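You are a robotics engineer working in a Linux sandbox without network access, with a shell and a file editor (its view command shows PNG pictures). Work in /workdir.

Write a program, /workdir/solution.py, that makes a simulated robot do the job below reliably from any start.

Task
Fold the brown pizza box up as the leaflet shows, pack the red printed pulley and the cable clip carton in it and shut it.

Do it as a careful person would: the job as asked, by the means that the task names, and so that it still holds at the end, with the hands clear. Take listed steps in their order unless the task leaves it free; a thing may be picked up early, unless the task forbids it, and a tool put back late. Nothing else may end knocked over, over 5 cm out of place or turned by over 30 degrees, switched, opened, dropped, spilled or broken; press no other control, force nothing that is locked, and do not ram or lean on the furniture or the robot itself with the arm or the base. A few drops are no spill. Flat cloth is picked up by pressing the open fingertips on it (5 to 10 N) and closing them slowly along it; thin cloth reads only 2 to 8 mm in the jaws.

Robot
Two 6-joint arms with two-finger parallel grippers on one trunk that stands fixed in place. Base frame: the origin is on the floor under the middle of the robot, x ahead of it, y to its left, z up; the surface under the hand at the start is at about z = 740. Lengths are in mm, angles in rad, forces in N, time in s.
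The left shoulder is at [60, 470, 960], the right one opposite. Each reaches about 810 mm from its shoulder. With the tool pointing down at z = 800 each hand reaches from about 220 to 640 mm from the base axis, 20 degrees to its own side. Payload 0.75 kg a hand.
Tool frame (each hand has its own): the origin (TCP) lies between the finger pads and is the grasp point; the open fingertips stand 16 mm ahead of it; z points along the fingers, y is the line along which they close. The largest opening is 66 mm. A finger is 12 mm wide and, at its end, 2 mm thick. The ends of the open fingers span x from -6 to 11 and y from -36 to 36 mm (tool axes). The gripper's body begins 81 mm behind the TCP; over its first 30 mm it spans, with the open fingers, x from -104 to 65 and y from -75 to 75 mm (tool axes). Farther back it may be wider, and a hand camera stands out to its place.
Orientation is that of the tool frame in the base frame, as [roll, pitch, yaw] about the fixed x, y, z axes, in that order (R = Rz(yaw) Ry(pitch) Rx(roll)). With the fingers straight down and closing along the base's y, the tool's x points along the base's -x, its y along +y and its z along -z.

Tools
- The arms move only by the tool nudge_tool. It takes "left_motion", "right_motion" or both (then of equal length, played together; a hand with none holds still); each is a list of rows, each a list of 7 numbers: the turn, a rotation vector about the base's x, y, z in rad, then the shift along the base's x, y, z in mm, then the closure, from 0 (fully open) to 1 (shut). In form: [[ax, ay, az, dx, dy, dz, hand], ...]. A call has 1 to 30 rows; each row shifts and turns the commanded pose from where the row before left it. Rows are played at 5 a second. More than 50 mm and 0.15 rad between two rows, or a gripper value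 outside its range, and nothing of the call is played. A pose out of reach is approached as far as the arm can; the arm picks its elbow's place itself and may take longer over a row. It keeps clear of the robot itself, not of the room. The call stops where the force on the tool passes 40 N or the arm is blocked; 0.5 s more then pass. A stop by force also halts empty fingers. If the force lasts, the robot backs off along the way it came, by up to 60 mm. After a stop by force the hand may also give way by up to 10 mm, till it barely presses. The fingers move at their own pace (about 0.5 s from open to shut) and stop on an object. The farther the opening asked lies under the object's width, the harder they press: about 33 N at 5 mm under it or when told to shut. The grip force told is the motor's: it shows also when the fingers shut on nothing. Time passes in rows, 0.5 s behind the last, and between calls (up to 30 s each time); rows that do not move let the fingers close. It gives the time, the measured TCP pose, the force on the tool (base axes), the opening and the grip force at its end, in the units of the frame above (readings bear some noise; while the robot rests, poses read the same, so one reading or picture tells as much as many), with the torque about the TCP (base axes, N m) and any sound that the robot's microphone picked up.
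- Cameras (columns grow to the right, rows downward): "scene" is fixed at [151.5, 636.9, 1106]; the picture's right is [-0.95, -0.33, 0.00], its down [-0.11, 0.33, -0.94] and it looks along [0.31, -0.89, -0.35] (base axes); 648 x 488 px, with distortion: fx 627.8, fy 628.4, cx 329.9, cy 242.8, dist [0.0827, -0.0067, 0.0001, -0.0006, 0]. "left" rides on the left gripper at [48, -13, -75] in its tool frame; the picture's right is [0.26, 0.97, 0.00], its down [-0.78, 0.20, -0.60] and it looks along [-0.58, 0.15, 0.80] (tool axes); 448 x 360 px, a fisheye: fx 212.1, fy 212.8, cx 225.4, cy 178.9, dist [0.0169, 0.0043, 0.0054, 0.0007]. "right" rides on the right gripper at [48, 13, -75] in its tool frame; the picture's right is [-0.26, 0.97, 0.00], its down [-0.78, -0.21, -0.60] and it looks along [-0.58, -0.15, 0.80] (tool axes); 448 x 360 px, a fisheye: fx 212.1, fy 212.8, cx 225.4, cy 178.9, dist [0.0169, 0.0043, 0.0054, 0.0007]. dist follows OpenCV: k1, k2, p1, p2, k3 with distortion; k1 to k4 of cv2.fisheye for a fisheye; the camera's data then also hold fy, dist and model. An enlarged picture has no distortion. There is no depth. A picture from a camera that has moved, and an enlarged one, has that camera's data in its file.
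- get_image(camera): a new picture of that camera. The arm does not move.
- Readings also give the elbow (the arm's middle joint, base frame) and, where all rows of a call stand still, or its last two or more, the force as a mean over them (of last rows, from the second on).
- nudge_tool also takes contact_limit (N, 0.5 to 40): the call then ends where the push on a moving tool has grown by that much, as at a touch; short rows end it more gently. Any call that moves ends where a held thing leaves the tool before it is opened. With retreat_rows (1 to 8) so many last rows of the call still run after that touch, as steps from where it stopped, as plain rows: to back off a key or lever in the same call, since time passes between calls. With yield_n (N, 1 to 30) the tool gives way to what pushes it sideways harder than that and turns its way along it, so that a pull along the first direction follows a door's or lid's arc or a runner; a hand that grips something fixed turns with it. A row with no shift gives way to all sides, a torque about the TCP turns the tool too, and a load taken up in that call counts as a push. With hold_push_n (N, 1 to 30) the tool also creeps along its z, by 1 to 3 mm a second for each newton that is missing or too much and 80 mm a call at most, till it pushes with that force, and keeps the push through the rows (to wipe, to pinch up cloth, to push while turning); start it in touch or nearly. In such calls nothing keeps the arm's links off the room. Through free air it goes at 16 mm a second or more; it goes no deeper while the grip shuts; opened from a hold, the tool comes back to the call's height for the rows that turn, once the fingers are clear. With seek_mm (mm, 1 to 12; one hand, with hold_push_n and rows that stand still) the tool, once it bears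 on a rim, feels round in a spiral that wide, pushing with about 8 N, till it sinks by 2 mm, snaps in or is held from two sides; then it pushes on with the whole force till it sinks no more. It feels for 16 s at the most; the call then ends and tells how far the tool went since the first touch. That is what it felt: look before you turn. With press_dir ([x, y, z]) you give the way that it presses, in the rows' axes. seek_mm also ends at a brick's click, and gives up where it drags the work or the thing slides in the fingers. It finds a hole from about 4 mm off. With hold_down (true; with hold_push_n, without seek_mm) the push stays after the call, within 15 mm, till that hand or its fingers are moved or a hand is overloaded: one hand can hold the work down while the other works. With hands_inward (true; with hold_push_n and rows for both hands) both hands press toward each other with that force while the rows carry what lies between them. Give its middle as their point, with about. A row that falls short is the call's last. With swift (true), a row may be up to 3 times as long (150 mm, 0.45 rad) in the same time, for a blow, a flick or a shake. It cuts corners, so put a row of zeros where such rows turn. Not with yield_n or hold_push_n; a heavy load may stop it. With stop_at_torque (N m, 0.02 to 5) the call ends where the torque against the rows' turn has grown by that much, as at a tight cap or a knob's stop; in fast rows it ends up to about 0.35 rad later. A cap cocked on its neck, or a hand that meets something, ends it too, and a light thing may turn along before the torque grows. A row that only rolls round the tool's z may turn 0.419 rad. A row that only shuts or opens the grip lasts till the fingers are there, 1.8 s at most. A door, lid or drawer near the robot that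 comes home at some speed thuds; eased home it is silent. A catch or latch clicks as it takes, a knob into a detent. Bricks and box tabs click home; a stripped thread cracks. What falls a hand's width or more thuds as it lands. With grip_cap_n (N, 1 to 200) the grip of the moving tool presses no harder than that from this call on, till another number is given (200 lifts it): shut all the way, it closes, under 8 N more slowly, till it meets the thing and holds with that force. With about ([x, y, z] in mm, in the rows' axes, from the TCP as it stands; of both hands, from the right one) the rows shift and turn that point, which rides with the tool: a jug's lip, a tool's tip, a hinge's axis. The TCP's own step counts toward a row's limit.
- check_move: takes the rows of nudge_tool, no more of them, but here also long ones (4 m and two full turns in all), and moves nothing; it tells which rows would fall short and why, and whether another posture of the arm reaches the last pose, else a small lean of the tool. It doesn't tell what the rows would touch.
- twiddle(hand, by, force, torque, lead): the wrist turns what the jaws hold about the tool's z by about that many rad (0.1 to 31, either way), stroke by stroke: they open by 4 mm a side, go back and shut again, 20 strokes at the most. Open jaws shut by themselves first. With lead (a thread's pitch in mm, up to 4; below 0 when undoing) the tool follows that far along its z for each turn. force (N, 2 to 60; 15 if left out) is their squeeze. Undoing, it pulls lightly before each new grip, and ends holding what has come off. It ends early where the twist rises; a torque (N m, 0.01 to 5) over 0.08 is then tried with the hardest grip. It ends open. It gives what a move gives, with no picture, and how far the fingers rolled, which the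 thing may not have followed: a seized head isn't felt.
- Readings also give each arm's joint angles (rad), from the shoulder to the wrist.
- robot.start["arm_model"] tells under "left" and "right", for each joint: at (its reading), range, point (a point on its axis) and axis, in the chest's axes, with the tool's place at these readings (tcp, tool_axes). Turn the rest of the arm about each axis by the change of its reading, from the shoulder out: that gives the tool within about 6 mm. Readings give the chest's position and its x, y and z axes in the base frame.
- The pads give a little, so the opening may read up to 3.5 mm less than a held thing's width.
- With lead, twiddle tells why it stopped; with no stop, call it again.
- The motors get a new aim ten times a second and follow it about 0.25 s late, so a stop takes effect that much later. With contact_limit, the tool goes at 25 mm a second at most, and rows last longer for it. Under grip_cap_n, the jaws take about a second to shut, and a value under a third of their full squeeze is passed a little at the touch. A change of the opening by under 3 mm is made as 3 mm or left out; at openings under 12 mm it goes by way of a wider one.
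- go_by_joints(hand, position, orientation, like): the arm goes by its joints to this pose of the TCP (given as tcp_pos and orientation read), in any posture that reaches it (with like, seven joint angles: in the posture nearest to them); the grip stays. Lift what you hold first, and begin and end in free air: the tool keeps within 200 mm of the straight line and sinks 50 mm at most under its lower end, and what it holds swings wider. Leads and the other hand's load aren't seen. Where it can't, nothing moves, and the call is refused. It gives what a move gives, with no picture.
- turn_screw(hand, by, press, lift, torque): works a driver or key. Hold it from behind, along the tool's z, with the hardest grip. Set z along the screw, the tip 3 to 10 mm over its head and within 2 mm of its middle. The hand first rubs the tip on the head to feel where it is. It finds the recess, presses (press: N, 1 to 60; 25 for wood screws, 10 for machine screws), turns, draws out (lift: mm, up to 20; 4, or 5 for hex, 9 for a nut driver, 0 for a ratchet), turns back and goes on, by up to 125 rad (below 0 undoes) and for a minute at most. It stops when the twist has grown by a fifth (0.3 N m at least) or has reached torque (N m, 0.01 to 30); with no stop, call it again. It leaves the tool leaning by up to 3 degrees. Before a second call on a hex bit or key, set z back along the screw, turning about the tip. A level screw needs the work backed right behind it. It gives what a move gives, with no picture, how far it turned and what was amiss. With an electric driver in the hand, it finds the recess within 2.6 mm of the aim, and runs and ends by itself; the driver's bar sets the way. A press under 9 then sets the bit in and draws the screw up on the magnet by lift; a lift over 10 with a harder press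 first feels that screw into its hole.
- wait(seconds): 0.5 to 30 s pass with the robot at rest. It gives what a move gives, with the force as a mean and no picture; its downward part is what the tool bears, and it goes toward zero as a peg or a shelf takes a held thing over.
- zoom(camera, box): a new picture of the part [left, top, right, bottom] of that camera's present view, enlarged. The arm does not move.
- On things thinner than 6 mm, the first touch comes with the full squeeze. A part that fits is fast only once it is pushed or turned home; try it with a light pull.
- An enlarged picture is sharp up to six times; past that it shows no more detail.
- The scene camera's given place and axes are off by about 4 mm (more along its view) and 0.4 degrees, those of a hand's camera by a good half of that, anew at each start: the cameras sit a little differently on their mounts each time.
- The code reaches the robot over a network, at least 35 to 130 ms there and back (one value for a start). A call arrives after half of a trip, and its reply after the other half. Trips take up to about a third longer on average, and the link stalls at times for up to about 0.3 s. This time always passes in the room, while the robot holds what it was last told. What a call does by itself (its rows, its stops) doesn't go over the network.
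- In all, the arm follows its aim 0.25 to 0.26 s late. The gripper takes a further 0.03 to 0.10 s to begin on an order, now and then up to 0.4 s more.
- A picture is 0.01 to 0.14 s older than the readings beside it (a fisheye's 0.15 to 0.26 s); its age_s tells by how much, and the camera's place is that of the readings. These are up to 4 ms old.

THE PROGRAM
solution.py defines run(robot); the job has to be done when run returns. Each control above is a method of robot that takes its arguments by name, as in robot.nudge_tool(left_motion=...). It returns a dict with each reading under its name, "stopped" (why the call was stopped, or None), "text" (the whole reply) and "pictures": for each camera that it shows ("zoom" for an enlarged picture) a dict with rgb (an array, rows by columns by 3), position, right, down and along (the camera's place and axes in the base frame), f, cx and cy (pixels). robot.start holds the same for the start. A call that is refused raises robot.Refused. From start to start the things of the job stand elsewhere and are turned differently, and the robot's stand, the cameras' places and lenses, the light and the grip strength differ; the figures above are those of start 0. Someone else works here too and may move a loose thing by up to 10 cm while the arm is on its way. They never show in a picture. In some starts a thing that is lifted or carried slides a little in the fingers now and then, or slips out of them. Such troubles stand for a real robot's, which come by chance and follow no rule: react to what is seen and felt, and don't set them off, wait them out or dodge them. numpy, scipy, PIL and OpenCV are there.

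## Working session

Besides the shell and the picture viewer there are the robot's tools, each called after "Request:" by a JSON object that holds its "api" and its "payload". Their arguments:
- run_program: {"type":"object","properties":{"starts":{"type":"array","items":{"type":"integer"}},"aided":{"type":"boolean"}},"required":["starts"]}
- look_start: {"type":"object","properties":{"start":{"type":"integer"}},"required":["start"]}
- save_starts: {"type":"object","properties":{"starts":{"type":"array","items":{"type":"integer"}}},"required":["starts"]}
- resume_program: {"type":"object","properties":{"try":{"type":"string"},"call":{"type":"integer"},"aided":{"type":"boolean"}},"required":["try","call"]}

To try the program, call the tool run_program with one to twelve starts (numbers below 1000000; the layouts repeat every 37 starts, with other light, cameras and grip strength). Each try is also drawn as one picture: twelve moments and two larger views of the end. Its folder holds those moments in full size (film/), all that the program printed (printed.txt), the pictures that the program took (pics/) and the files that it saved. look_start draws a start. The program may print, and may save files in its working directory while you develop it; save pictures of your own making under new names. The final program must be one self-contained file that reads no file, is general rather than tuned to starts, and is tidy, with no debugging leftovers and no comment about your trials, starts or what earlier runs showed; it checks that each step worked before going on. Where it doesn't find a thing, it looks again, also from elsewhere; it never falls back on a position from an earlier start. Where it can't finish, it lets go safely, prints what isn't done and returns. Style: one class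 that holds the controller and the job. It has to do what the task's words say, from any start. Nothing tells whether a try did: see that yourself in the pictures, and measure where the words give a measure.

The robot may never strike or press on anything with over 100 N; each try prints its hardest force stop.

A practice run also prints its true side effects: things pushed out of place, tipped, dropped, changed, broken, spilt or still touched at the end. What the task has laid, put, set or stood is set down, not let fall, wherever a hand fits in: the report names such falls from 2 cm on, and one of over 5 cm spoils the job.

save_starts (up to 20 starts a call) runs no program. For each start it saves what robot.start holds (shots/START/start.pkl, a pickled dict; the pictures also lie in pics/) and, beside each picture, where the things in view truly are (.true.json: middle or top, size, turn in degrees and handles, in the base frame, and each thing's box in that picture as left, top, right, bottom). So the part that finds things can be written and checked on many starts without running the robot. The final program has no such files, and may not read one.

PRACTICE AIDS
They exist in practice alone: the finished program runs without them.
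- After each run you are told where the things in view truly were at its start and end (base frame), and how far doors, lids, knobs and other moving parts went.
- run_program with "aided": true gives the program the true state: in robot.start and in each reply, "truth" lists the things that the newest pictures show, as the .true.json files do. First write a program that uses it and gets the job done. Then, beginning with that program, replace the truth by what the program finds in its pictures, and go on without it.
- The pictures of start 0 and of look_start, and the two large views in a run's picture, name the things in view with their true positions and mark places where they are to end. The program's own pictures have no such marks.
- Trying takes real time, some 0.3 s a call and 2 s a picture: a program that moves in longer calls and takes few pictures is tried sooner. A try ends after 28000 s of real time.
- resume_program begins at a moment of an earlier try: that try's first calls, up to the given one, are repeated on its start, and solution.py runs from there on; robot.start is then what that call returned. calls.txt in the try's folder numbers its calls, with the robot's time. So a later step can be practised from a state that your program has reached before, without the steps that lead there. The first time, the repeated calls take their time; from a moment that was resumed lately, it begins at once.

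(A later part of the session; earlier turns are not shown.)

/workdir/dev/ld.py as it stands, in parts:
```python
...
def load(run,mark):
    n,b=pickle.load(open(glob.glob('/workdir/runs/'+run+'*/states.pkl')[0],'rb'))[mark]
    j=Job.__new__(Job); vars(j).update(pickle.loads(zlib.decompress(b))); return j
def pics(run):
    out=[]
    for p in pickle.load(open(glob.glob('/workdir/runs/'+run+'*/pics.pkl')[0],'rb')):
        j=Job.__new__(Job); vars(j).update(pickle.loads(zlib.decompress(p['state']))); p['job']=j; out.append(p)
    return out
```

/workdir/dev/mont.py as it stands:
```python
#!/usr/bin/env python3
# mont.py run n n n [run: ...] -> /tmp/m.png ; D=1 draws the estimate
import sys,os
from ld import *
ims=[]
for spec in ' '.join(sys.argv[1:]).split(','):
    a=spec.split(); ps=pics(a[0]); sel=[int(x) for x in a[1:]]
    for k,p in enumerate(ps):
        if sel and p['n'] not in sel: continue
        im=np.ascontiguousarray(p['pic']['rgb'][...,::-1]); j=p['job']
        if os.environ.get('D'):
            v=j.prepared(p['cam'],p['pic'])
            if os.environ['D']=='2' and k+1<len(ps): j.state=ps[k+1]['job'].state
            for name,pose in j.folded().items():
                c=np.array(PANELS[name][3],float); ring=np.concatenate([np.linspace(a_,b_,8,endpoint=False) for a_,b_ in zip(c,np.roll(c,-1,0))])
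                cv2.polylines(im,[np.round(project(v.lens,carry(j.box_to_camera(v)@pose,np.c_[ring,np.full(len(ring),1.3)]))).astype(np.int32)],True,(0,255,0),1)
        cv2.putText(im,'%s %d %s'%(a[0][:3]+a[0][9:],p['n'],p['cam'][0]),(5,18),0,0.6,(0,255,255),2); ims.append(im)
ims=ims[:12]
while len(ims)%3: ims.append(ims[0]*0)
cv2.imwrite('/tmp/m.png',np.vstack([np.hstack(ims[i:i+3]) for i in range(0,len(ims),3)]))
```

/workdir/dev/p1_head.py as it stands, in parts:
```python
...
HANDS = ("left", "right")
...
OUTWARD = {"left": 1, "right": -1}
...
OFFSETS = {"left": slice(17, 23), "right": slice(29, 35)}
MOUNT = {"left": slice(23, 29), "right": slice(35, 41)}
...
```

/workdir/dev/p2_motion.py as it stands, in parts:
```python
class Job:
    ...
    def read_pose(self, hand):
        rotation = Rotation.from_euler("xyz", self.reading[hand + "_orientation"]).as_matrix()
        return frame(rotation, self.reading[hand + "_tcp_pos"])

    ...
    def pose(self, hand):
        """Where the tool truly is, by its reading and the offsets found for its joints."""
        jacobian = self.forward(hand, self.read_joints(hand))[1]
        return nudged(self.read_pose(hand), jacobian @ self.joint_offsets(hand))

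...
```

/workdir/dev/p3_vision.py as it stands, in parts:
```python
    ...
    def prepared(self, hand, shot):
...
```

View /tmp/m.png

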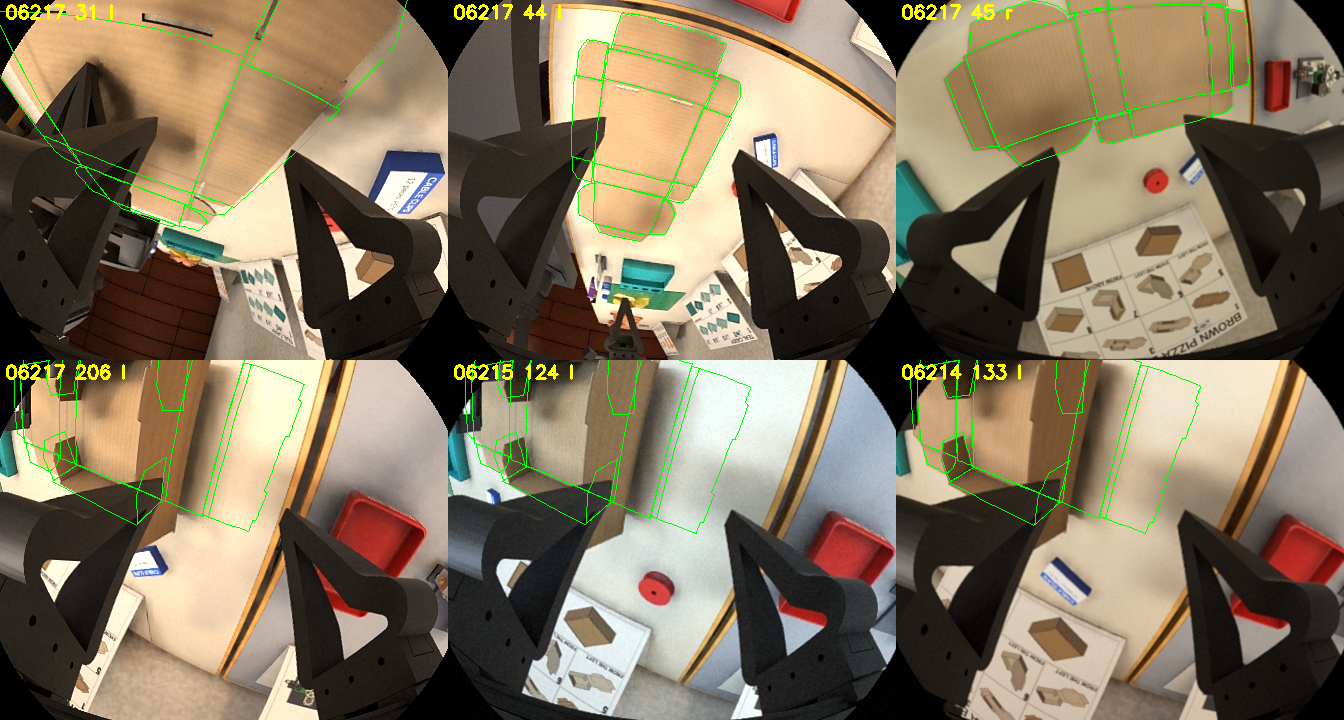

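```bash
cd /workdir/dev; cat ld.py; cat > t19.py <<'E'
from ld import *
import sys
np.set_printoptions(precision=1,suppress=True,linewidth=200)
ps=pics(sys.argv[1])
for p in ps[:int(sys.argv[2])]:
    j=p['job']; h=p['cam']
    print(p['n'],h,'off',j.state[OFFSETS[h]]*1000,'mount',j.state[MOUNT[h]]*[1,1,1,1000,1000,1000],'sd',np.sqrt(np.diag(j.spread))[OFFSETS[h]]*1000, 'tipcorr',(j.pose(h)[:3,3]-j.read_pose(h)[:3,3]))
E
python t19.py 062_start17 14; D=2 python mont.py "062_start17 2 11 12 23 24 31"
```

```text
import pickle,zlib,glob,numpy as np
src=''.join(open('/workdir/dev/'+p).read() for p in ['p1_head.py','p2_motion.py','p3_vision.py']+(['p4_job.py','p5_pack.py','p6_run.py'] if glob.glob('/workdir/dev/p4_job.py') else []))
exec(src)
np.set_printoptions(precision=2,suppress=True,linewidth=200)
def load(run,mark):
    n,b=pickle.load(open(glob.glob('/workdir/runs/'+run+'*/states.pkl')[0],'rb'))[mark]
    j=Job.__new__(Job); vars(j).update(pickle.loads(zlib.decompress(b))); return j
def pics(run):
    out=[]
    for p in pickle.load(open(glob.glob('/workdir/runs/'+run+'*/pics.pkl')[0],'rb')):
        j=Job.__new__(Job); vars(j).update(pickle.loads(zlib.decompress(p['state']))); p['job']=j; out.append(p)
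    return out
2 left off [0. 0. 0. 0. 0. 0.] mount [-0.1  2.5  1.5 -0.9 -0.9  0.4] sd [ 6.  8.  8. 25. 25. 60.] tipcorr [0. 0. 0.]
3 right off [0. 0. 0. 0. 0. 0.] mount [-0.8  0.5 -0.4 -0.1 -1.7 -0.5] sd [ 6.  8.  8. 25. 25. 60.] tipcorr [0. 0. 0.]
11 left off [ -1.7  -6.7  -2.2  14.6  18.2 -30.9] mount [-0.1  2.5  1.5 -0.4 -1.4  0.6] sd [ 5.4  5.   6.9  6.1  8.  15.8] tipcorr [-2.9  0.1  3.6]
12 right off [ -8.2  -8.    1.2 -10.5  24.1  -5.2] mount [-0.8  0.3 -0.5 -1.4 -1.4 -1.1] sd [ 5.1  4.7  6.6  5.9  8.6 16.8] tipcorr [ 0.6 -6.2  1.9]
23 left off [-11.1   9.8   7.1  23.3 -10.2 -61.7] mount [ 0.2  2.5  1.6 -0.5 -4.6  0.5] sd [ 4.8  4.4  6.7  5.4  6.1 13.5] tipcorr [ 0.5  1.1 -5.8]
24 right off [-7.9 -4.8  1.8 -6.8 21.7 -8.5] mount [-0.9  0.5 -0.5  0.7 -0.6 -0.4] sd [ 4.8  4.3  6.5  5.8  6.5 15.4] tipcorr [ 0.2 -5.7  0.4]
31 left off [-11.2  11.1   8.8  26.9 -16.2 -67.9] mount [ 0.2  2.5  1.7 -0.5 -5.1  0.5] sd [ 4.6  4.4  6.7  5.4  6.  13.6] tipcorr [ 2.4  2.9 -6.4]
44 left off [-11.2  11.1   8.8  26.9 -16.2 -67.9] mount [ 0.2  2.5  1.7 -0.5 -5.1  0.5] sd [ 4.7  4.6  6.9  6.7  7.2 14.9] tipcorr [ 0.9 -1.3 -6.9]
45 right off [-8.4 -4.1  1.7 -5.5 21.2 -7.8] mount [-0.9  0.6 -0.5  1.1 -0.3 -0.2] sd [ 4.8  4.2  6.5  6.2  6.3 15.5] tipcorr [-0.1 -6.3  0.3]
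53 left off [ -5.1  13.4   8.9  30.1 -18.9 -67.9] mount [ 0.1  2.5  1.6 -0.9 -4.1  0.4] sd [ 4.6  4.8  6.9  5.3  6.6 12.7] tipcorr [ 0.4  0.4 -7.3]
66 left off [ -5.1  13.4   8.9  30.1 -18.9 -67.9] mount [ 0.1  2.5  1.6 -0.9 -4.1  0.4] sd [ 4.7  5.   7.1  6.7  7.7 14. ] tipcorr [-0.6 -4.2 -7.8]
67 right off [-3.7 -2.9  2.   9.6 16.5 -8.9] mount [-0.8  0.4 -0.4 -0.9 -2.  -0.7] sd [ 4.7  4.4  6.5  5.4  5.6 14.1] tipcorr [-2.7 -2.2  0.5]
75 left off [ -2.7  13.8   6.4  29.2 -12.4 -68.1] mount [ 0.1  2.4  1.6 -1.  -3.9  0.3] sd [ 4.7  5.1  7.1  5.4  7.  12.8] tipcorr [-1.1 -0.6 -6.9]
88 left off [ -2.7  13.8   6.4  29.2 -12.4 -68.1] mount [ 0.1  2.4  1.6 -1.  -3.9  0.3] sd [ 4.8  5.3  7.3  6.7  8.1 14.2] tipcorr [-1.6 -4.4 -7.2]
```

View /tmp/m.png

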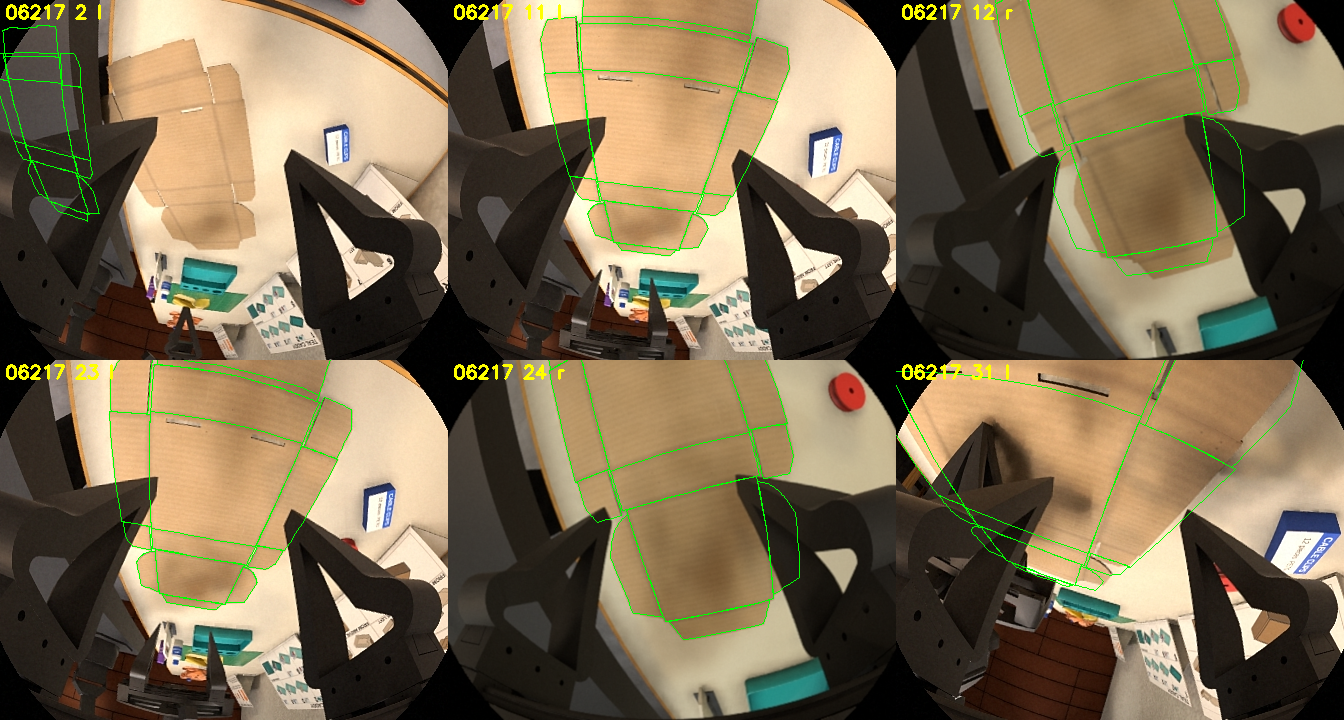

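```bash
cd /workdir/dev; cat > t20.py <<'E'
from ld import *
import sys
np.set_printoptions(precision=1,suppress=True,linewidth=200)
for s in range(10,20):
    ps=pics('062_start%d'%s)
    ages={h:[p['pic'].get('age_s') for p in ps if p['cam']==h] for h in HANDS}
    d=[]
    for p in ps:
        j=p['job']; v=j.prepared(p['cam'],p['pic']); d.append(v.mount[:3,3]-(48,-13*OUTWARD[p['cam']],-75))
    d=np.array(d); 
    for h in HANDS:
        m=np.array([p['cam']==h for p in ps]); d[m]-=np.median(d[m],0)
    n=np.linalg.norm(d,axis=1)
    print(s,{h:(min(a),max(a)) if a[0] is not None else None for h,a in ages.items()},'moved after reading: median %.2f max %.2f'%(np.median(n),n.max()))
print(ps[0]['pic'].keys())
E
python t20.py; head -12 /workdir/runs/062_start17*/calls.txt; grep -c "" /workdir/runs/062_start17*/calls.txt; ls /workdir/runs/062_start17*/pics | head; cat /workdir/runs/062_start17*/pics/$(ls /workdir/runs/062_start17*/pics | grep json | sed -n 5p)
```

```text
10 {'left': (0.159, 0.187), 'right': (0.155, 0.187)} moved after reading: median 0.58 max 1.56
11 {'left': (0.227, 0.26), 'right': (0.161, 0.192)} moved after reading: median 0.59 max 2.20
12 {'left': (0.18, 0.212), 'right': (0.182, 0.214)} moved after reading: median 0.59 max 1.70
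13 {'left': (0.207, 0.238), 'right': (0.219, 0.251)} moved after reading: median 0.66 max 1.79
14 {'left': (0.165, 0.197), 'right': (0.209, 0.239)} moved after reading: median 0.74 max 1.49
15 {'left': (0.212, 0.245), 'right': (0.182, 0.212)} moved after reading: median 0.41 max 1.24
16 {'left': (0.222, 0.254), 'right': (0.192, 0.226)} moved after reading: median 0.62 max 1.50
17 {'left': (0.21, 0.243), 'right': (0.178, 0.208)} moved after reading: median 0.32 max 1.19
18 {'left': (0.233, 0.262), 'right': (0.192, 0.224)} moved after reading: median 0.55 max 1.38
19 {'left': (0.175, 0.207), 'right': (0.155, 0.188)} moved after reading: median 0.86 max 1.73
dict_keys(['position', 'right', 'down', 'along', 'f', 'cx', 'cy', 'fy', 'dist', 'model', 'age_s', 'rgb'])
1 3.3 s nudge_tool
2 3.3 s get_image
3 3.4 s get_image
4 7.7 s nudge_tool
5 8.6 s nudge_tool
6 10.0 s nudge_tool
7 11.1 s nudge_tool
8 12.4 s nudge_tool
9 16.0 s nudge_tool
10 17.1 s nudge_tool
11 17.2 s get_image
12 17.4 s get_image
343
000_left.json
000_left.png
000_right.json
000_right.png
000_scene.json
000_scene.png
002_left.json
002_left.png
003_right.json
003_right.png
{"position": [336.9, -161.0, 1059.7], "right": [0.2639, 0.9323, 0.2474], "down": [0.7749, -0.3576, 0.5212], "along": [0.5744, 0.0541, -0.8168], "f": 212.1, "cx": 225.4, "cy": 178.9, "fy": 212.8, "dist": [0.0169, 0.0043, 0.0054, 0.0007], "model": "fisheye", "age_s": 0.178}
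```

```bash
cd /workdir; ./cl 062_start11 236 246 240; echo ...; ./cl 062_start11 314 456 215 | grep -v "^ fit" | head -190
```

```text
#236 398s R[-13 -303 22] lag[-8 40 -96] F[1 0 2] w66
#237 pic right
 fit r 1.0 [383 153 2] nW=105
#238 399s R[-15 -312 13] lag[-3 -14 -11] F[0 1 2] w66
#239 400s R[-14 -314 8] lag[-2 -3 -6] F[-10 -5 18] w66
#240 402s R[-15 -314 7] lag[0 0 -0] F[-5 -4 17] w66
 touch r err -0.1
#241 403s R[-15 -314 7] lag[-1 1 -1] F[-14 -20 28] w66
#242 404s L[24 -201 6] lag[1 -1 2] F[0 0 0] w0 R[-16 -306 8] lag[-3 1 1] F[0 0 1] w66 box[387 156 742] 1 !! stopped in row 2 (left hand): 40 N 
!! TROUBLE fold_flap : stopped in row 2 (left hand): the force on the tool passed its limit at 40 N (the readings are from after the stop); the commanded pose is now the measured one
#243 405s L[26 -206 8] lag[2 -4 2] F[-5 6 2] w0 R[-15 -306 8] lag[0 0 -1] F[-11 -10 13] w66
#244 406s R[-15 -305 7] lag[1 1 -1] F[-9 -9 14] w66 box[387 157 742] 1
#245 407s R[-34 -305 50] lag[-18 1 41] F[3 2 -3] w66
#246 409s R[-58 -309 93] lag[-19 -1 40] F[2 4 -4] w66
...
#314 pic right
 judged 0 cover 0.82
== mark s11 call 314
== step 11 pack the carton
#315 541s L[-1 105 126] lag[2 69 51] F[4 -3 -0] w66 R[43 -452 199] lag[46 -203 -30] F[-4 0 -1] w66
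#316 pic left
#317 542s L[-2 87 61] lag[-1 -23 -69] F[2 0 2] w40
#318 544s L[-2 84 24] lag[-2 1 -38] F[0 0 2] w8 box[391 159 742] 1
#319 548s L[41 -153 23] lag[41 -237 -1] F[-5 8 5] w8 box[354 6 741] -90
#320 551s L[0 86 64] lag[0 3 41] F[0 0 -3] w30
#321 552s L[-3 114 123] lag[-4 31 48] F[-6 -8 -1] w66 R[301 92 198] lag[0 2 -2] F[-1 1 -1] w66
#322 pic left
#323 553s L[2 111 128] lag[10 10 -2] F[-4 -4 0] w66 R[294 88 198] lag[1 1 -2] F[-1 5 0] w66
#324 pic left
#325 555s L[5 79 65] lag[-2 -34 -65] F[2 1 2] w40
#326 557s L[0 81 23] lag[0 -2 -39] F[0 0 4] w8 box[352 7 742] -91
#327 558s L[-2 79 23] lag[-2 -4 -1] F[-2 -1 8] w8 box[350 8 741] -90
#328 560s L[-1 83 68] lag[0 0 45] F[0 0 -4] w30 box[351 8 741] -90
#329 562s L[-2 115 128] lag[-2 32 53] F[-7 -8 -1] w66 R[300 90 198] lag[0 0 -2] F[0 2 -2] w66
#330 pic left
#331 564s L[-190 152 159] lag[-189 41 28] F[3 5 -0] w66
#332 pic left
 item carton 0.76 [580 112 322] ([575.0, 118.0, 748], -126.0, 0)
#333 567s R[188 154 167] lag[-121 58 -31] F[1 -1 2] w66
#334 pic right
 item carton 0.79 [583 122 -36] ([575.0, 118.0, 748], -126.0, 0)
#335 570s L[-145 193 69] lag[43 42 -90] F[1 1 1] w66
#336 pic left
 item carton 0.61 [571 113 322] ([575.0, 118.0, 748], -126.0, 0)
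#337 571s L[-114 210 21] lag[30 14 -46] F[-4 -6 1] w0
#338 572s L[-112 215 16] lag[1 -2 -10] F[0 -1 3] w0
#339 573s L[-112 216 16] lag[1 -2 -4] F[-3 -6 7] w0
#340 574s L[-111 218 16] lag[1 2 -0] F[-6 -9 8] w0
 touch l err -3.5
#341 577s L[-136 160 78] lag[-24 -55 62] F[0 0 -3] w0
#342 580s L[-118 151 81] lag[19 -4 4] F[0 0 1] w66
#343 pic left
 item carton 0.84 [520 136 325] ([520.0, 145.0, 748], -126.0, 0)
#344 582s L[-119 154 78] lag[3 10 1] F[0 1 1] w66
#345 pic left
 item carton 0.78 [542 116 144] ([520.0, 145.0, 748], -126.0, 0)
#346 583s L[-117 188 26] lag[1 36 -51] F[-3 -2 1] w66
#347 585s L[-116 189 13] lag[-1 2 -15] F[-6 -9 12] w66
#348 589s L[-113 192 13] lag[2 4 8] F[3 4 11] w0
!! TROUBLE pack carton: the left hand has no proper hold of the carton
#349 590s L[-113 192 13] lag[2 4 8] F[2 3 11] w0 R[188 158 164] lag[-2 1 4] F[0 -1 2] w66
#350 591s R[188 158 164] lag[-2 1 4] F[0 -2 2] w66
#351 593s L[-113 193 14] lag[3 5 8] F[7 9 2] w14
#352 594s L[-114 191 58] lag[2 3 52] F[0 0 -2] w14
#353 596s L[-112 192 88] lag[4 6 33] F[-2 -2 1] w14 !! left hand out of reach, approached as far as the arm can: row 2 (row 2: joint 2 at its end (1 is at the shoulder); short by 5.0 mm and 0.017 rad)
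#354 600s L[-227 96 242] lag[-104 -93 137] F[4 6 1] w66
#355 602s R[232 100 259] lag[39 -52 100] F[3 -4 -2] w66
#356 pic left
#357 pic right
 judged 0 cover 0.32
#358 606s L[4 109 127] lag[230 27 -132] F[-7 -6 -1] w66 R[299 86 200] lag[81 -7 -62] F[0 6 0] w66
#359 pic left
#360 607s L[2 80 60] lag[-2 -35 -70] F[-2 0 1] w40
#361 609s L[1 82 22] lag[1 -1 -40] F[2 2 6] w8 box[350 8 741] -90
#362 611s L[2 79 22] lag[2 -4 -2] F[0 1 3] w8 box[347 8 742] -91
#363 612s L[-2 82 69] lag[-2 -1 46] F[0 0 -2] w30 box[347 8 741] -91 BW=42
#364 613s L[-5 113 131] lag[-6 30 56] F[-8 -8 -1] w66 R[300 86 202] lag[0 -4 2] F[0 -2 -1] w66
#365 pic left
#366 615s L[-192 156 157] lag[-190 44 26] F[3 5 -0] w66
#367 pic left
 item carton 0.76 [548 130 -36] ([536.0, 133.0, 748], -126.0, 0)
#368 619s R[190 155 157] lag[-120 60 -41] F[2 -3 0] w66
#369 pic right
 item carton 0.78 [545 127 324] ([536.0, 133.0, 748], -126.0, 0)
#370 621s L[-143 167 78] lag[46 15 -81] F[0 0 2] w66
#371 pic left
 item carton 0.75 [540 128 326] ([536.0, 133.0, 748], -126.0, 0)
#372 623s L[-128 184 24] lag[18 17 -49] F[-4 -5 2] w0
#373 624s L[-126 186 18] lag[2 -1 -9] F[-5 -6 7] w0
#374 625s L[-125 188 18] lag[1 1 0] F[-5 -8 10] w0
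 touch l err -0.5
#375 627s L[-138 159 74] lag[-12 -28 56] F[0 0 -3] w0
#376 631s L[-120 150 77] lag[16 -8 -1] F[1 1 2] w66
#377 pic left
 item carton 0.84 [517 138 324] ([513.0, 143.0, 748], -126.0, 0)
#378 632s L[-123 153 78] lag[0 6 1] F[0 1 1] w66
#379 pic left
 item carton 0.85 [516 138 -35] ([513.0, 143.0, 748], -126.0, 0)
#380 634s L[-138 164 29] lag[-18 13 -48] F[1 1 2] w66
#381 635s L[-138 163 4] lag[0 -1 -24] F[1 2 2] w66
#382 637s L[-138 162 3] lag[0 -2 -2] F[2 4 4] w40
#383 641s L[-1 -48 76] lag[141 -210 71] F[-6 -3 1] w40
#384 642s L[0 -46 18] lag[0 0 -58] F[1 0 1] w40
#385 644s L[0 -46 6] lag[0 0 -12] F[-2 -1 8] w40
#386 646s L[-1 -29 109] lag[-1 17 104] F[-7 -5 -0] w66
#387 pic left
 item carton 0.75 [314 -29 90] ([308.0, 4.0, 751], 179.0, 0)
#388 650s L[-191 157 154] lag[-190 179 44] F[2 3 -2] w66
== mark s12 call 388
== step 12 pack the pulley
#389 651s L[-189 158 158] lag[1 0 -2] F[2 5 -0] w66
#390 pic left
 item pulley 0.82 [600 -3 0] ([586.0, 10.0, 748], -51.0, 0)
#391 652s R[188 160 156] lag[-2 3 -4] F[-2 3 1] w66
#392 pic right
 item pulley 0.75 [594 4 0] ([586.0, 10.0, 748], -51.0, 0)
#393 654s R[42 200 43] lag[-141 43 -118] F[3 -4 2] w66
#394 pic right
 item pulley 0.84 [592 9 0] ([586.0, 10.0, 748], -51.0, 0)
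#395 656s R[-7 241 26] lag[-48 37 -17] F[4 -6 2] w0
#396 657s R[-8 240 23] lag[1 1 -4] F[2 -3 4] w0
#397 658s R[-8 241 22] lag[0 1 -2] F[4 -4 6] w0
#398 659s R[-9 241 23] lag[0 1 1] F[3 -5 7] w0
#399 660s R[-9 241 23] lag[0 0 0] F[0 -1 7] w0
 touch r err -0.4
#400 665s R[150 162 84] lag[158 -79 62] F[-3 4 -3] w0
#401 666s R[151 161 84] lag[10 2 1] F[-1 1 -2] w66 !! right hand out of reach, approached as far as the arm can: row 1 (row 1: the arm can't take that pose from this posture; short by 14.0 mm and 0.07 rad)
!! TROUBLE pack pulley: a hand fell short of its way
#402 667s L[-191 158 160] lag[-1 1 -0] F[3 5 -1] w66 R[151 161 84] lag[16 13 5] F[-1 2 -3] w66
#403 669s R[151 161 84] lag[16 13 5] F[-2 2 -2] w66
#404 670s R[166 139 136] lag[31 -9 57] F[-2 3 -3] w66
#405 671s R[188 107 173] lag[32 -13 58] F[-3 4 -2] w66
#406 672s L[-191 158 160] lag[-1 1 0] F[2 3 0] w66
#407 674s L[-232 96 256] lag[-39 -56 96] F[-2 -2 -3] w66
#408 677s R[238 111 282] lag[61 32 133] F[2 -6 -2] w66
#409 pic left
#410 pic right
 judged 0 cover 0.41
#411 680s L[-186 155 167] lag[40 56 -93] F[0 1 1] w66
#412 pic left
 item pulley 0.79 [592 -2 0] ([584.0, 5.0, 748], -52.0, 0)
#413 682s R[148 151 172] lag[-73 40 -89] F[0 1 2] w66
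#414 pic right
 item pulley 0.77 [589 0 0] ([584.0, 5.0, 748], -52.0, 0)
#415 686s R[-45 134 75] lag[-222 -37 -96] F[9 -5 24] w65 box[352 19 746] -89 t3 WT=85 IW=94
#416 pic right t3
 item pulley 0.05 [535 -7 0] ([584.0, 5.0, 748], -52.0, 0)
#417 687s L[-187 155 161] lag[2 0 1] F[0 1 2] w66 box[353 19 745] -89 t2 WT=88 IW=91
#418 pic left t2
 item pulley 0.79 [591 2 0] ([584.0, 5.0, 748], -52.0, 0)
#419 690s R[158 188 214] lag[118 -18 166] F[-1 0 -4] w66 box[360 -43 741] -90 WT=90 IW=90
#420 pic right
 item pulley 0.76 [588 -2 0] ([584.0, 5.0, 748], -52.0, 0)
#421 693s L[-38 196 43] lag[145 40 -118] F[-2 -2 1] w66 BW=39
#422 pic left
 item pulley 0.83 [594 -1 0] ([584.0, 5.0, 748], -52.0, 0)
#423 694s L[2 246 29] lag[43 49 -17] F[-5 -7 3] w0
#424 696s L[1 247 23] lag[2 2 -4] F[3 3 6] w0
#425 696s L[1 247 23] lag[2 2 -0] F[1 2 6] w0
#426 697s L[1 247 23] lag[2 3 1] F[3 3 6] w0
#427 698s L[1 247 23] lag[2 3 3] F[-1 -1 8] w0
#428 699s L[1 248 23] lag[3 3 5] F[-2 -3 9] w0
#429 700s L[2 248 23] lag[0 1 -0] F[-5 -8 9] w0
 touch l err 0.1
#430 705s L[-140 157 84] lag[-142 -90 61] F[2 3 -3] w0
#431 706s L[-142 153 82] lag[-3 -5 -1] F[1 0 -2] w66 !! left hand out of reach, approached as far as the arm can: row 1 (row 1: the arm can't take that pose from this posture; short by 3.0 mm and 0.105 rad)
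#432 pic left
 item pulley 0.89 [512 138 0] ([504.0, 142.0, 748], -53.0, 0)
#433 708s L[-151 121 114] lag[-12 -21 38] F[0 0 1] w66
#434 pic left
 item pulley 0.84 [505 142 0] ([504.0, 142.0, 748], -53.0, 0)
#435 710s L[-181 108 40] lag[-43 -30 -36] F[-3 -4 2] w66
#436 711s L[-195 90 14] lag[-52 -63 -14] F[-1 -2 1] w66
#437 713s L[-224 48 4] lag[-81 -105 -1] F[2 2 -2] w6
!! TROUBLE pack pulley: the left hand has no proper hold of the pulley
#438 714s L[-224 48 4] lag[-81 -105 -1] F[1 2 -2] w0 R[167 192 219] lag[-18 20 55] F[7 11 -3] w66 !! right hand out of reach, approached as far as the arm can: row 1 (row 1: joint 4 at its end (1 is at the shoulder)
#439 716s R[168 191 219] lag[-18 19 54] F[6 9 -3] w66
#440 717s L[-224 48 4] lag[-81 -105 -1] F[2 1 -3] w14
#441 718s L[-225 52 63] lag[-81 -102 58] F[2 2 -3] w14
#442 719s L[-230 46 108] lag[-88 -104 54] F[0 1 -3] w14
#443 721s L[-238 40 154] lag[-98 -106 50] F[4 5 -1] w14
#444 722s L[-255 23 194] lag[-118 -117 41] F[3 4 -0] w14
#445 725s L[-273 53 298] lag[-146 -69 90] F[-1 -6 -2] w66
#446 726s R[169 189 223] lag[-16 17 58] F[4 6 -3] w66 !! right hand out of reach, approached as far as the arm can: row 1 (row 1: joint 4 at its end (1 is at the shoulder); short by 24.0 mm and 0.087 rad)
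!! TROUBLE pack pulley: a hand fell short of its way
#447 728s L[-160 52 253] lag[62 -39 -7] F[4 6 2] w66 R[169 189 223] lag[-55 71 -42] F[3 6 -3] w66
#448 729s R[170 189 223] lag[-54 71 -42] F[3 7 -3] w66
#449 730s L[-160 52 253] lag[61 -39 -7] F[2 5 2] w66
#450 731s L[-160 52 253] lag[61 -40 -7] F[4 5 1] w66
#451 732s R[170 189 224] lag[-54 70 -41] F[4 6 -2] w66
#452 pic left
#453 pic right
 judged 0 cover 0.47
!! TROUBLE pack pulley: the left hand can't reach [469 -8 905]
#454 734s L[-232 36 255] lag[40 -44 -5] F[1 3 -2] w66 R[122 173 222] lag[-53 70 -42] F[4 6 -4] w66 !! right hand out of reach, approached as far as the arm can: row 1 (row 1: joint 4 at its end (1 is at the shoulder
#455 735s R[122 173 223] lag[-53 70 -42] F[4 6 -3] w66
#456 736s L[-232 36 256] lag[40 -44 -4] F[2 3 0] w66
~~~~~~~~~^^^^^^^^^^^^^^^^^^^^^^^^^^^^^^^^^^^^^^^^^^
 File "solution.py", line 1034, in bring
 self.inspect()
 ~~~~~~~~~~~~^^
 File "solution.py", line 1017, in inspect
 self.move({"left": [self.aim((0, 110, 130), attitude(0, -15, 0), SPAN)],
 ~~~~~~~~~^^^^^^^^^^^^^^^^^^^^^^^^^^^^^^^^^^^^^^^^^^^^^^^^^^^^^^^^^^^^^^^
 "right": [self.aim((440, -300, 200), attitude(0, 0, -30), SPAN, base=GROUND)]}, free=True)
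```

```bash
cd /workdir/dev; cat > t21.py <<'E'
from ld import *
import sys
np.set_printoptions(precision=2,suppress=True,linewidth=200)
raw=pickle.load(open(glob.glob('/workdir/runs/'+sys.argv[1]+'*/raw.pkl')[0],'rb'))
h=sys.argv[4]
for n,r,c in raw:
    if int(sys.argv[2])<=n<=int(sys.argv[3]): print(n,np.array(r[h+'_joint angles']),np.array(r[h+'_tcp_pos']),c[h][:3,3].round())
j=load(sys.argv[1],'s1'); print(j.arms[h].limits.T)
E
python t21.py 062_start11 388 420 right; python t21.py 062_start11 420 440 left; ./../cl 062_start12 331 345 240 | grep -v "^ fit"; python mont.py "062_start11 343 345 336"
```

```text
388 [ 0.57  0.41  0.    1.53  0.    0.82 -0.98] [ 501.4 -183.6  912.9] [ 503. -186.  914.]
389 [ 0.57  0.41  0.    1.53  0.    0.82 -0.98] [ 501.4 -183.6  912.9] [ 503. -186.  914.]
391 [ 0.57  0.41  0.    1.54 -0.01  0.8  -0.96] [ 503.4 -184.2  911.7] [ 503. -186.  914.]
393 [ 0.7   0.83  0.    1.4   0.11  0.11 -0.09] [548.3 -52.  798.7] [ 504. -186.  917.]
395 [0.73 1.07 0.   0.95 0.02 0.31 0.02] [587.7  -0.6 781.7] [552. -50. 806.]
396 [0.73 1.08 0.   0.94 0.01 0.31 0.04] [587.4   0.3 778.2] [590.   2. 791.]
397 [0.73 1.08 0.   0.94 0.01 0.31 0.04] [587.7   0.7 778.1] [586.   1. 778.]
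398 [0.73 1.09 0.   0.94 0.01 0.31 0.04] [587.7   1.3 778.3] [586.   1. 776.]
399 [0.73 1.09 0.   0.94 0.01 0.3  0.04] [588.1   1.5 778.3] [586.   1. 774.]
400 [ 0.59  0.5   0.    1.88 -1.27 -0.06  1.23] [ 506.8 -159.2  838.8] [585.  -1. 770.]
401 [ 0.59  0.49  0.    1.88 -1.61 -0.06  1.56] [ 505.1 -160.1  837.8] [ 508. -159.  849.]
402 [ 0.59  0.49  0.    1.88 -1.66 -0.06  1.62] [ 505.  -160.1  837.8] [ 493. -140.  835.]
403 [ 0.59  0.49  0.    1.88 -1.66 -0.06  1.62] [ 505.1 -160.   838.2] [ 493. -140.  835.]
404 [ 0.59  0.31  0.    2.   -2.   -0.06  1.98] [ 481.9 -175.4  888.6] [ 493. -140.  835.]
405 [ 0.58  0.13  0.    2.11 -2.61 -0.12  2.57] [ 449.7 -197.9  924.4] [ 466. -160.  881.]
406 [ 0.58  0.13  0.    2.11 -2.62 -0.12  2.57] [ 449.3 -198.5  924. ] [ 434. -184.  914.]
407 [ 0.58  0.13  0.    2.11 -2.62 -0.12  2.58] [ 449.1 -198.7  924. ] [ 434. -184.  914.]
408 [ 0.22  0.51  0.    1.1  -2.36 -1.81  1.19] [ 464.6 -241.1 1045.3] [ 434. -184.  914.]
411 [ 0.22  0.51  0.    1.1  -2.36 -1.82  1.19] [ 464.7 -241.1 1045.5] [ 447. -225. 1030.]
413 [ 0.46  0.44  0.    1.52 -2.48 -0.9   1.02] [ 490.7 -151.   932.8] [ 447. -225. 1030.]
415 [ 0.89  0.98  0.    1.56  0.1  -0.92 -0.36] [482.3  25.1 821.6] [ 475. -136.  914.]
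417 [ 0.89  0.98  0.    1.56  0.1  -0.93 -0.36] [481.8  25.5 821.4] [451.  41. 766.]
419 [ 0.55  0.26  0.    1.82 -2.6  -0.2   1.36] [ 521.  -165.6  966.8] [451.  41. 766.]
[[-3.05 -1.82  0.03 -3.05 -1.83 -3.05]
 [ 3.05  1.22  3.11  3.05  2.2   3.05]]
421 [ 0.73  0.83  0.    1.37  0.02  0.18 -0.02] [536.9  42.6 794.3] [500. 192. 923.]
423 [ 0.73  1.09  0.    0.89 -0.02  0.41  0.02] [586.    0.9 779.5] [536.  44. 808.]
424 [ 0.73  1.1   0.    0.9  -0.01  0.39  0.  ] [586.7   2.6 774. ] [589.   4. 798.]
425 [ 0.73  1.1   0.    0.9  -0.01  0.39  0.  ] [586.9   2.4 773.9] [585.   9. 783.]
426 [ 0.73  1.1   0.    0.9  -0.01  0.38  0.  ] [587.2   2.2 773.8] [585.   9. 781.]
427 [ 0.73  1.1   0.    0.9  -0.01  0.38  0.  ] [587.2   2.2 773.8] [585.   9. 779.]
428 [ 0.73  1.1   0.    0.9  -0.01  0.38  0.  ] [587.4   1.9 773.8] [585.   9. 777.]
429 [ 0.73  1.1   0.    0.9  -0.01  0.38  0.01] [588.    1.5 773.5] [585.   9. 775.]
430 [ 0.59  0.51  0.    1.85  1.34  0.12 -1.44] [500.5 145.6 835.4] [588.  10. 780.]
431 [ 0.59  0.51  0.    1.85  1.04  0.12 -1.12] [497.  148.1 833.1] [502. 146. 860.]
433 [ 0.7   0.49  0.    1.55 -0.15  0.81  0.47] [470.6 154.1 868.1] [493. 152. 843.]
435 [ 0.65  0.65  0.    1.52 -0.09  0.89  0.52] [461.7 183.3 794.3] [462. 161. 857.]
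436 [ 0.65  0.67  0.    1.6  -0.11  0.83  0.57] [444.7 197.7 767.8] [456. 188. 788.]
437 [ 0.65  0.58  0.    1.83 -0.12  0.72  0.58] [403.4 228.1 758. ] [435. 204. 759.]
438 [ 0.65  0.57  0.    1.83 -0.12  0.72  0.58] [403.4 228.1 758.1] [397. 236. 758.]
439 [ 0.65  0.57  0.    1.83 -0.12  0.72  0.58] [403.3 228.1 758.2] [397. 236. 758.]
440 [ 0.65  0.57  0.    1.83 -0.12  0.72  0.58] [403.3 228.1 758.4] [397. 236. 758.]
[[-3.05 -1.82  0.03 -3.05 -1.83 -3.05]
 [ 3.05  1.22  3.11  3.05  2.2   3.05]]
#331 546s R[193 163 159] lag[192 184 49] F[-4 6 -1] w66
== mark s12 call 331
== step 12 pack the pulley
#332 546s L[-190 162 166] lag[-2 -2 6] F[-2 -4 -0] w66
#333 pic left
 item pulley 0.8 [643 75 0] ([637.0, 84.0, 748], 101.0, 0)
#334 547s R[193 160 158] lag[1 1 -2] F[-2 3 -2] w66
#335 pic right
 item pulley 0.68 [635 81 0] ([637.0, 84.0, 748], 101.0, 0)
#336 550s L[-98 243 43] lag[83 78 -118] F[0 -1 2] w66
#337 pic left
 item pulley 0.83 [634 78 0] ([637.0, 84.0, 748], 101.0, 0)
#338 552s L[-72 284 25] lag[31 34 -22] F[-3 -5 2] w0
#339 553s L[-71 287 24] lag[3 0 -3] F[-4 -6 7] w0
#340 554s L[-71 288 24] lag[4 0 0] F[-4 -6 8] w0
#341 555s L[-70 288 24] lag[0 0 0] F[3 5 6] w0
 touch l err 1.3
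#342 559s L[-134 166 50] lag[-63 -122 26] F[2 5 -4] w0 !! left hand out of reach, approached as far as the arm can: row 15 (row 15: the arm can't take that pose from this posture; short by 8.0 mm and 0.0 rad)
!! TROUBLE pack pulley: a hand fell short of its way
#343 560s L[-134 166 50] lag[4 0 -34] F[2 4 -3] w0 R[193 157 160] lag[1 -2 0] F[1 -2 -2] w66
#344 561s R[193 158 161] lag[1 -2 1] F[1 0 -2] w66
#345 563s L[-134 166 50] lag[3 0 -34] F[2 4 -4] w14
```

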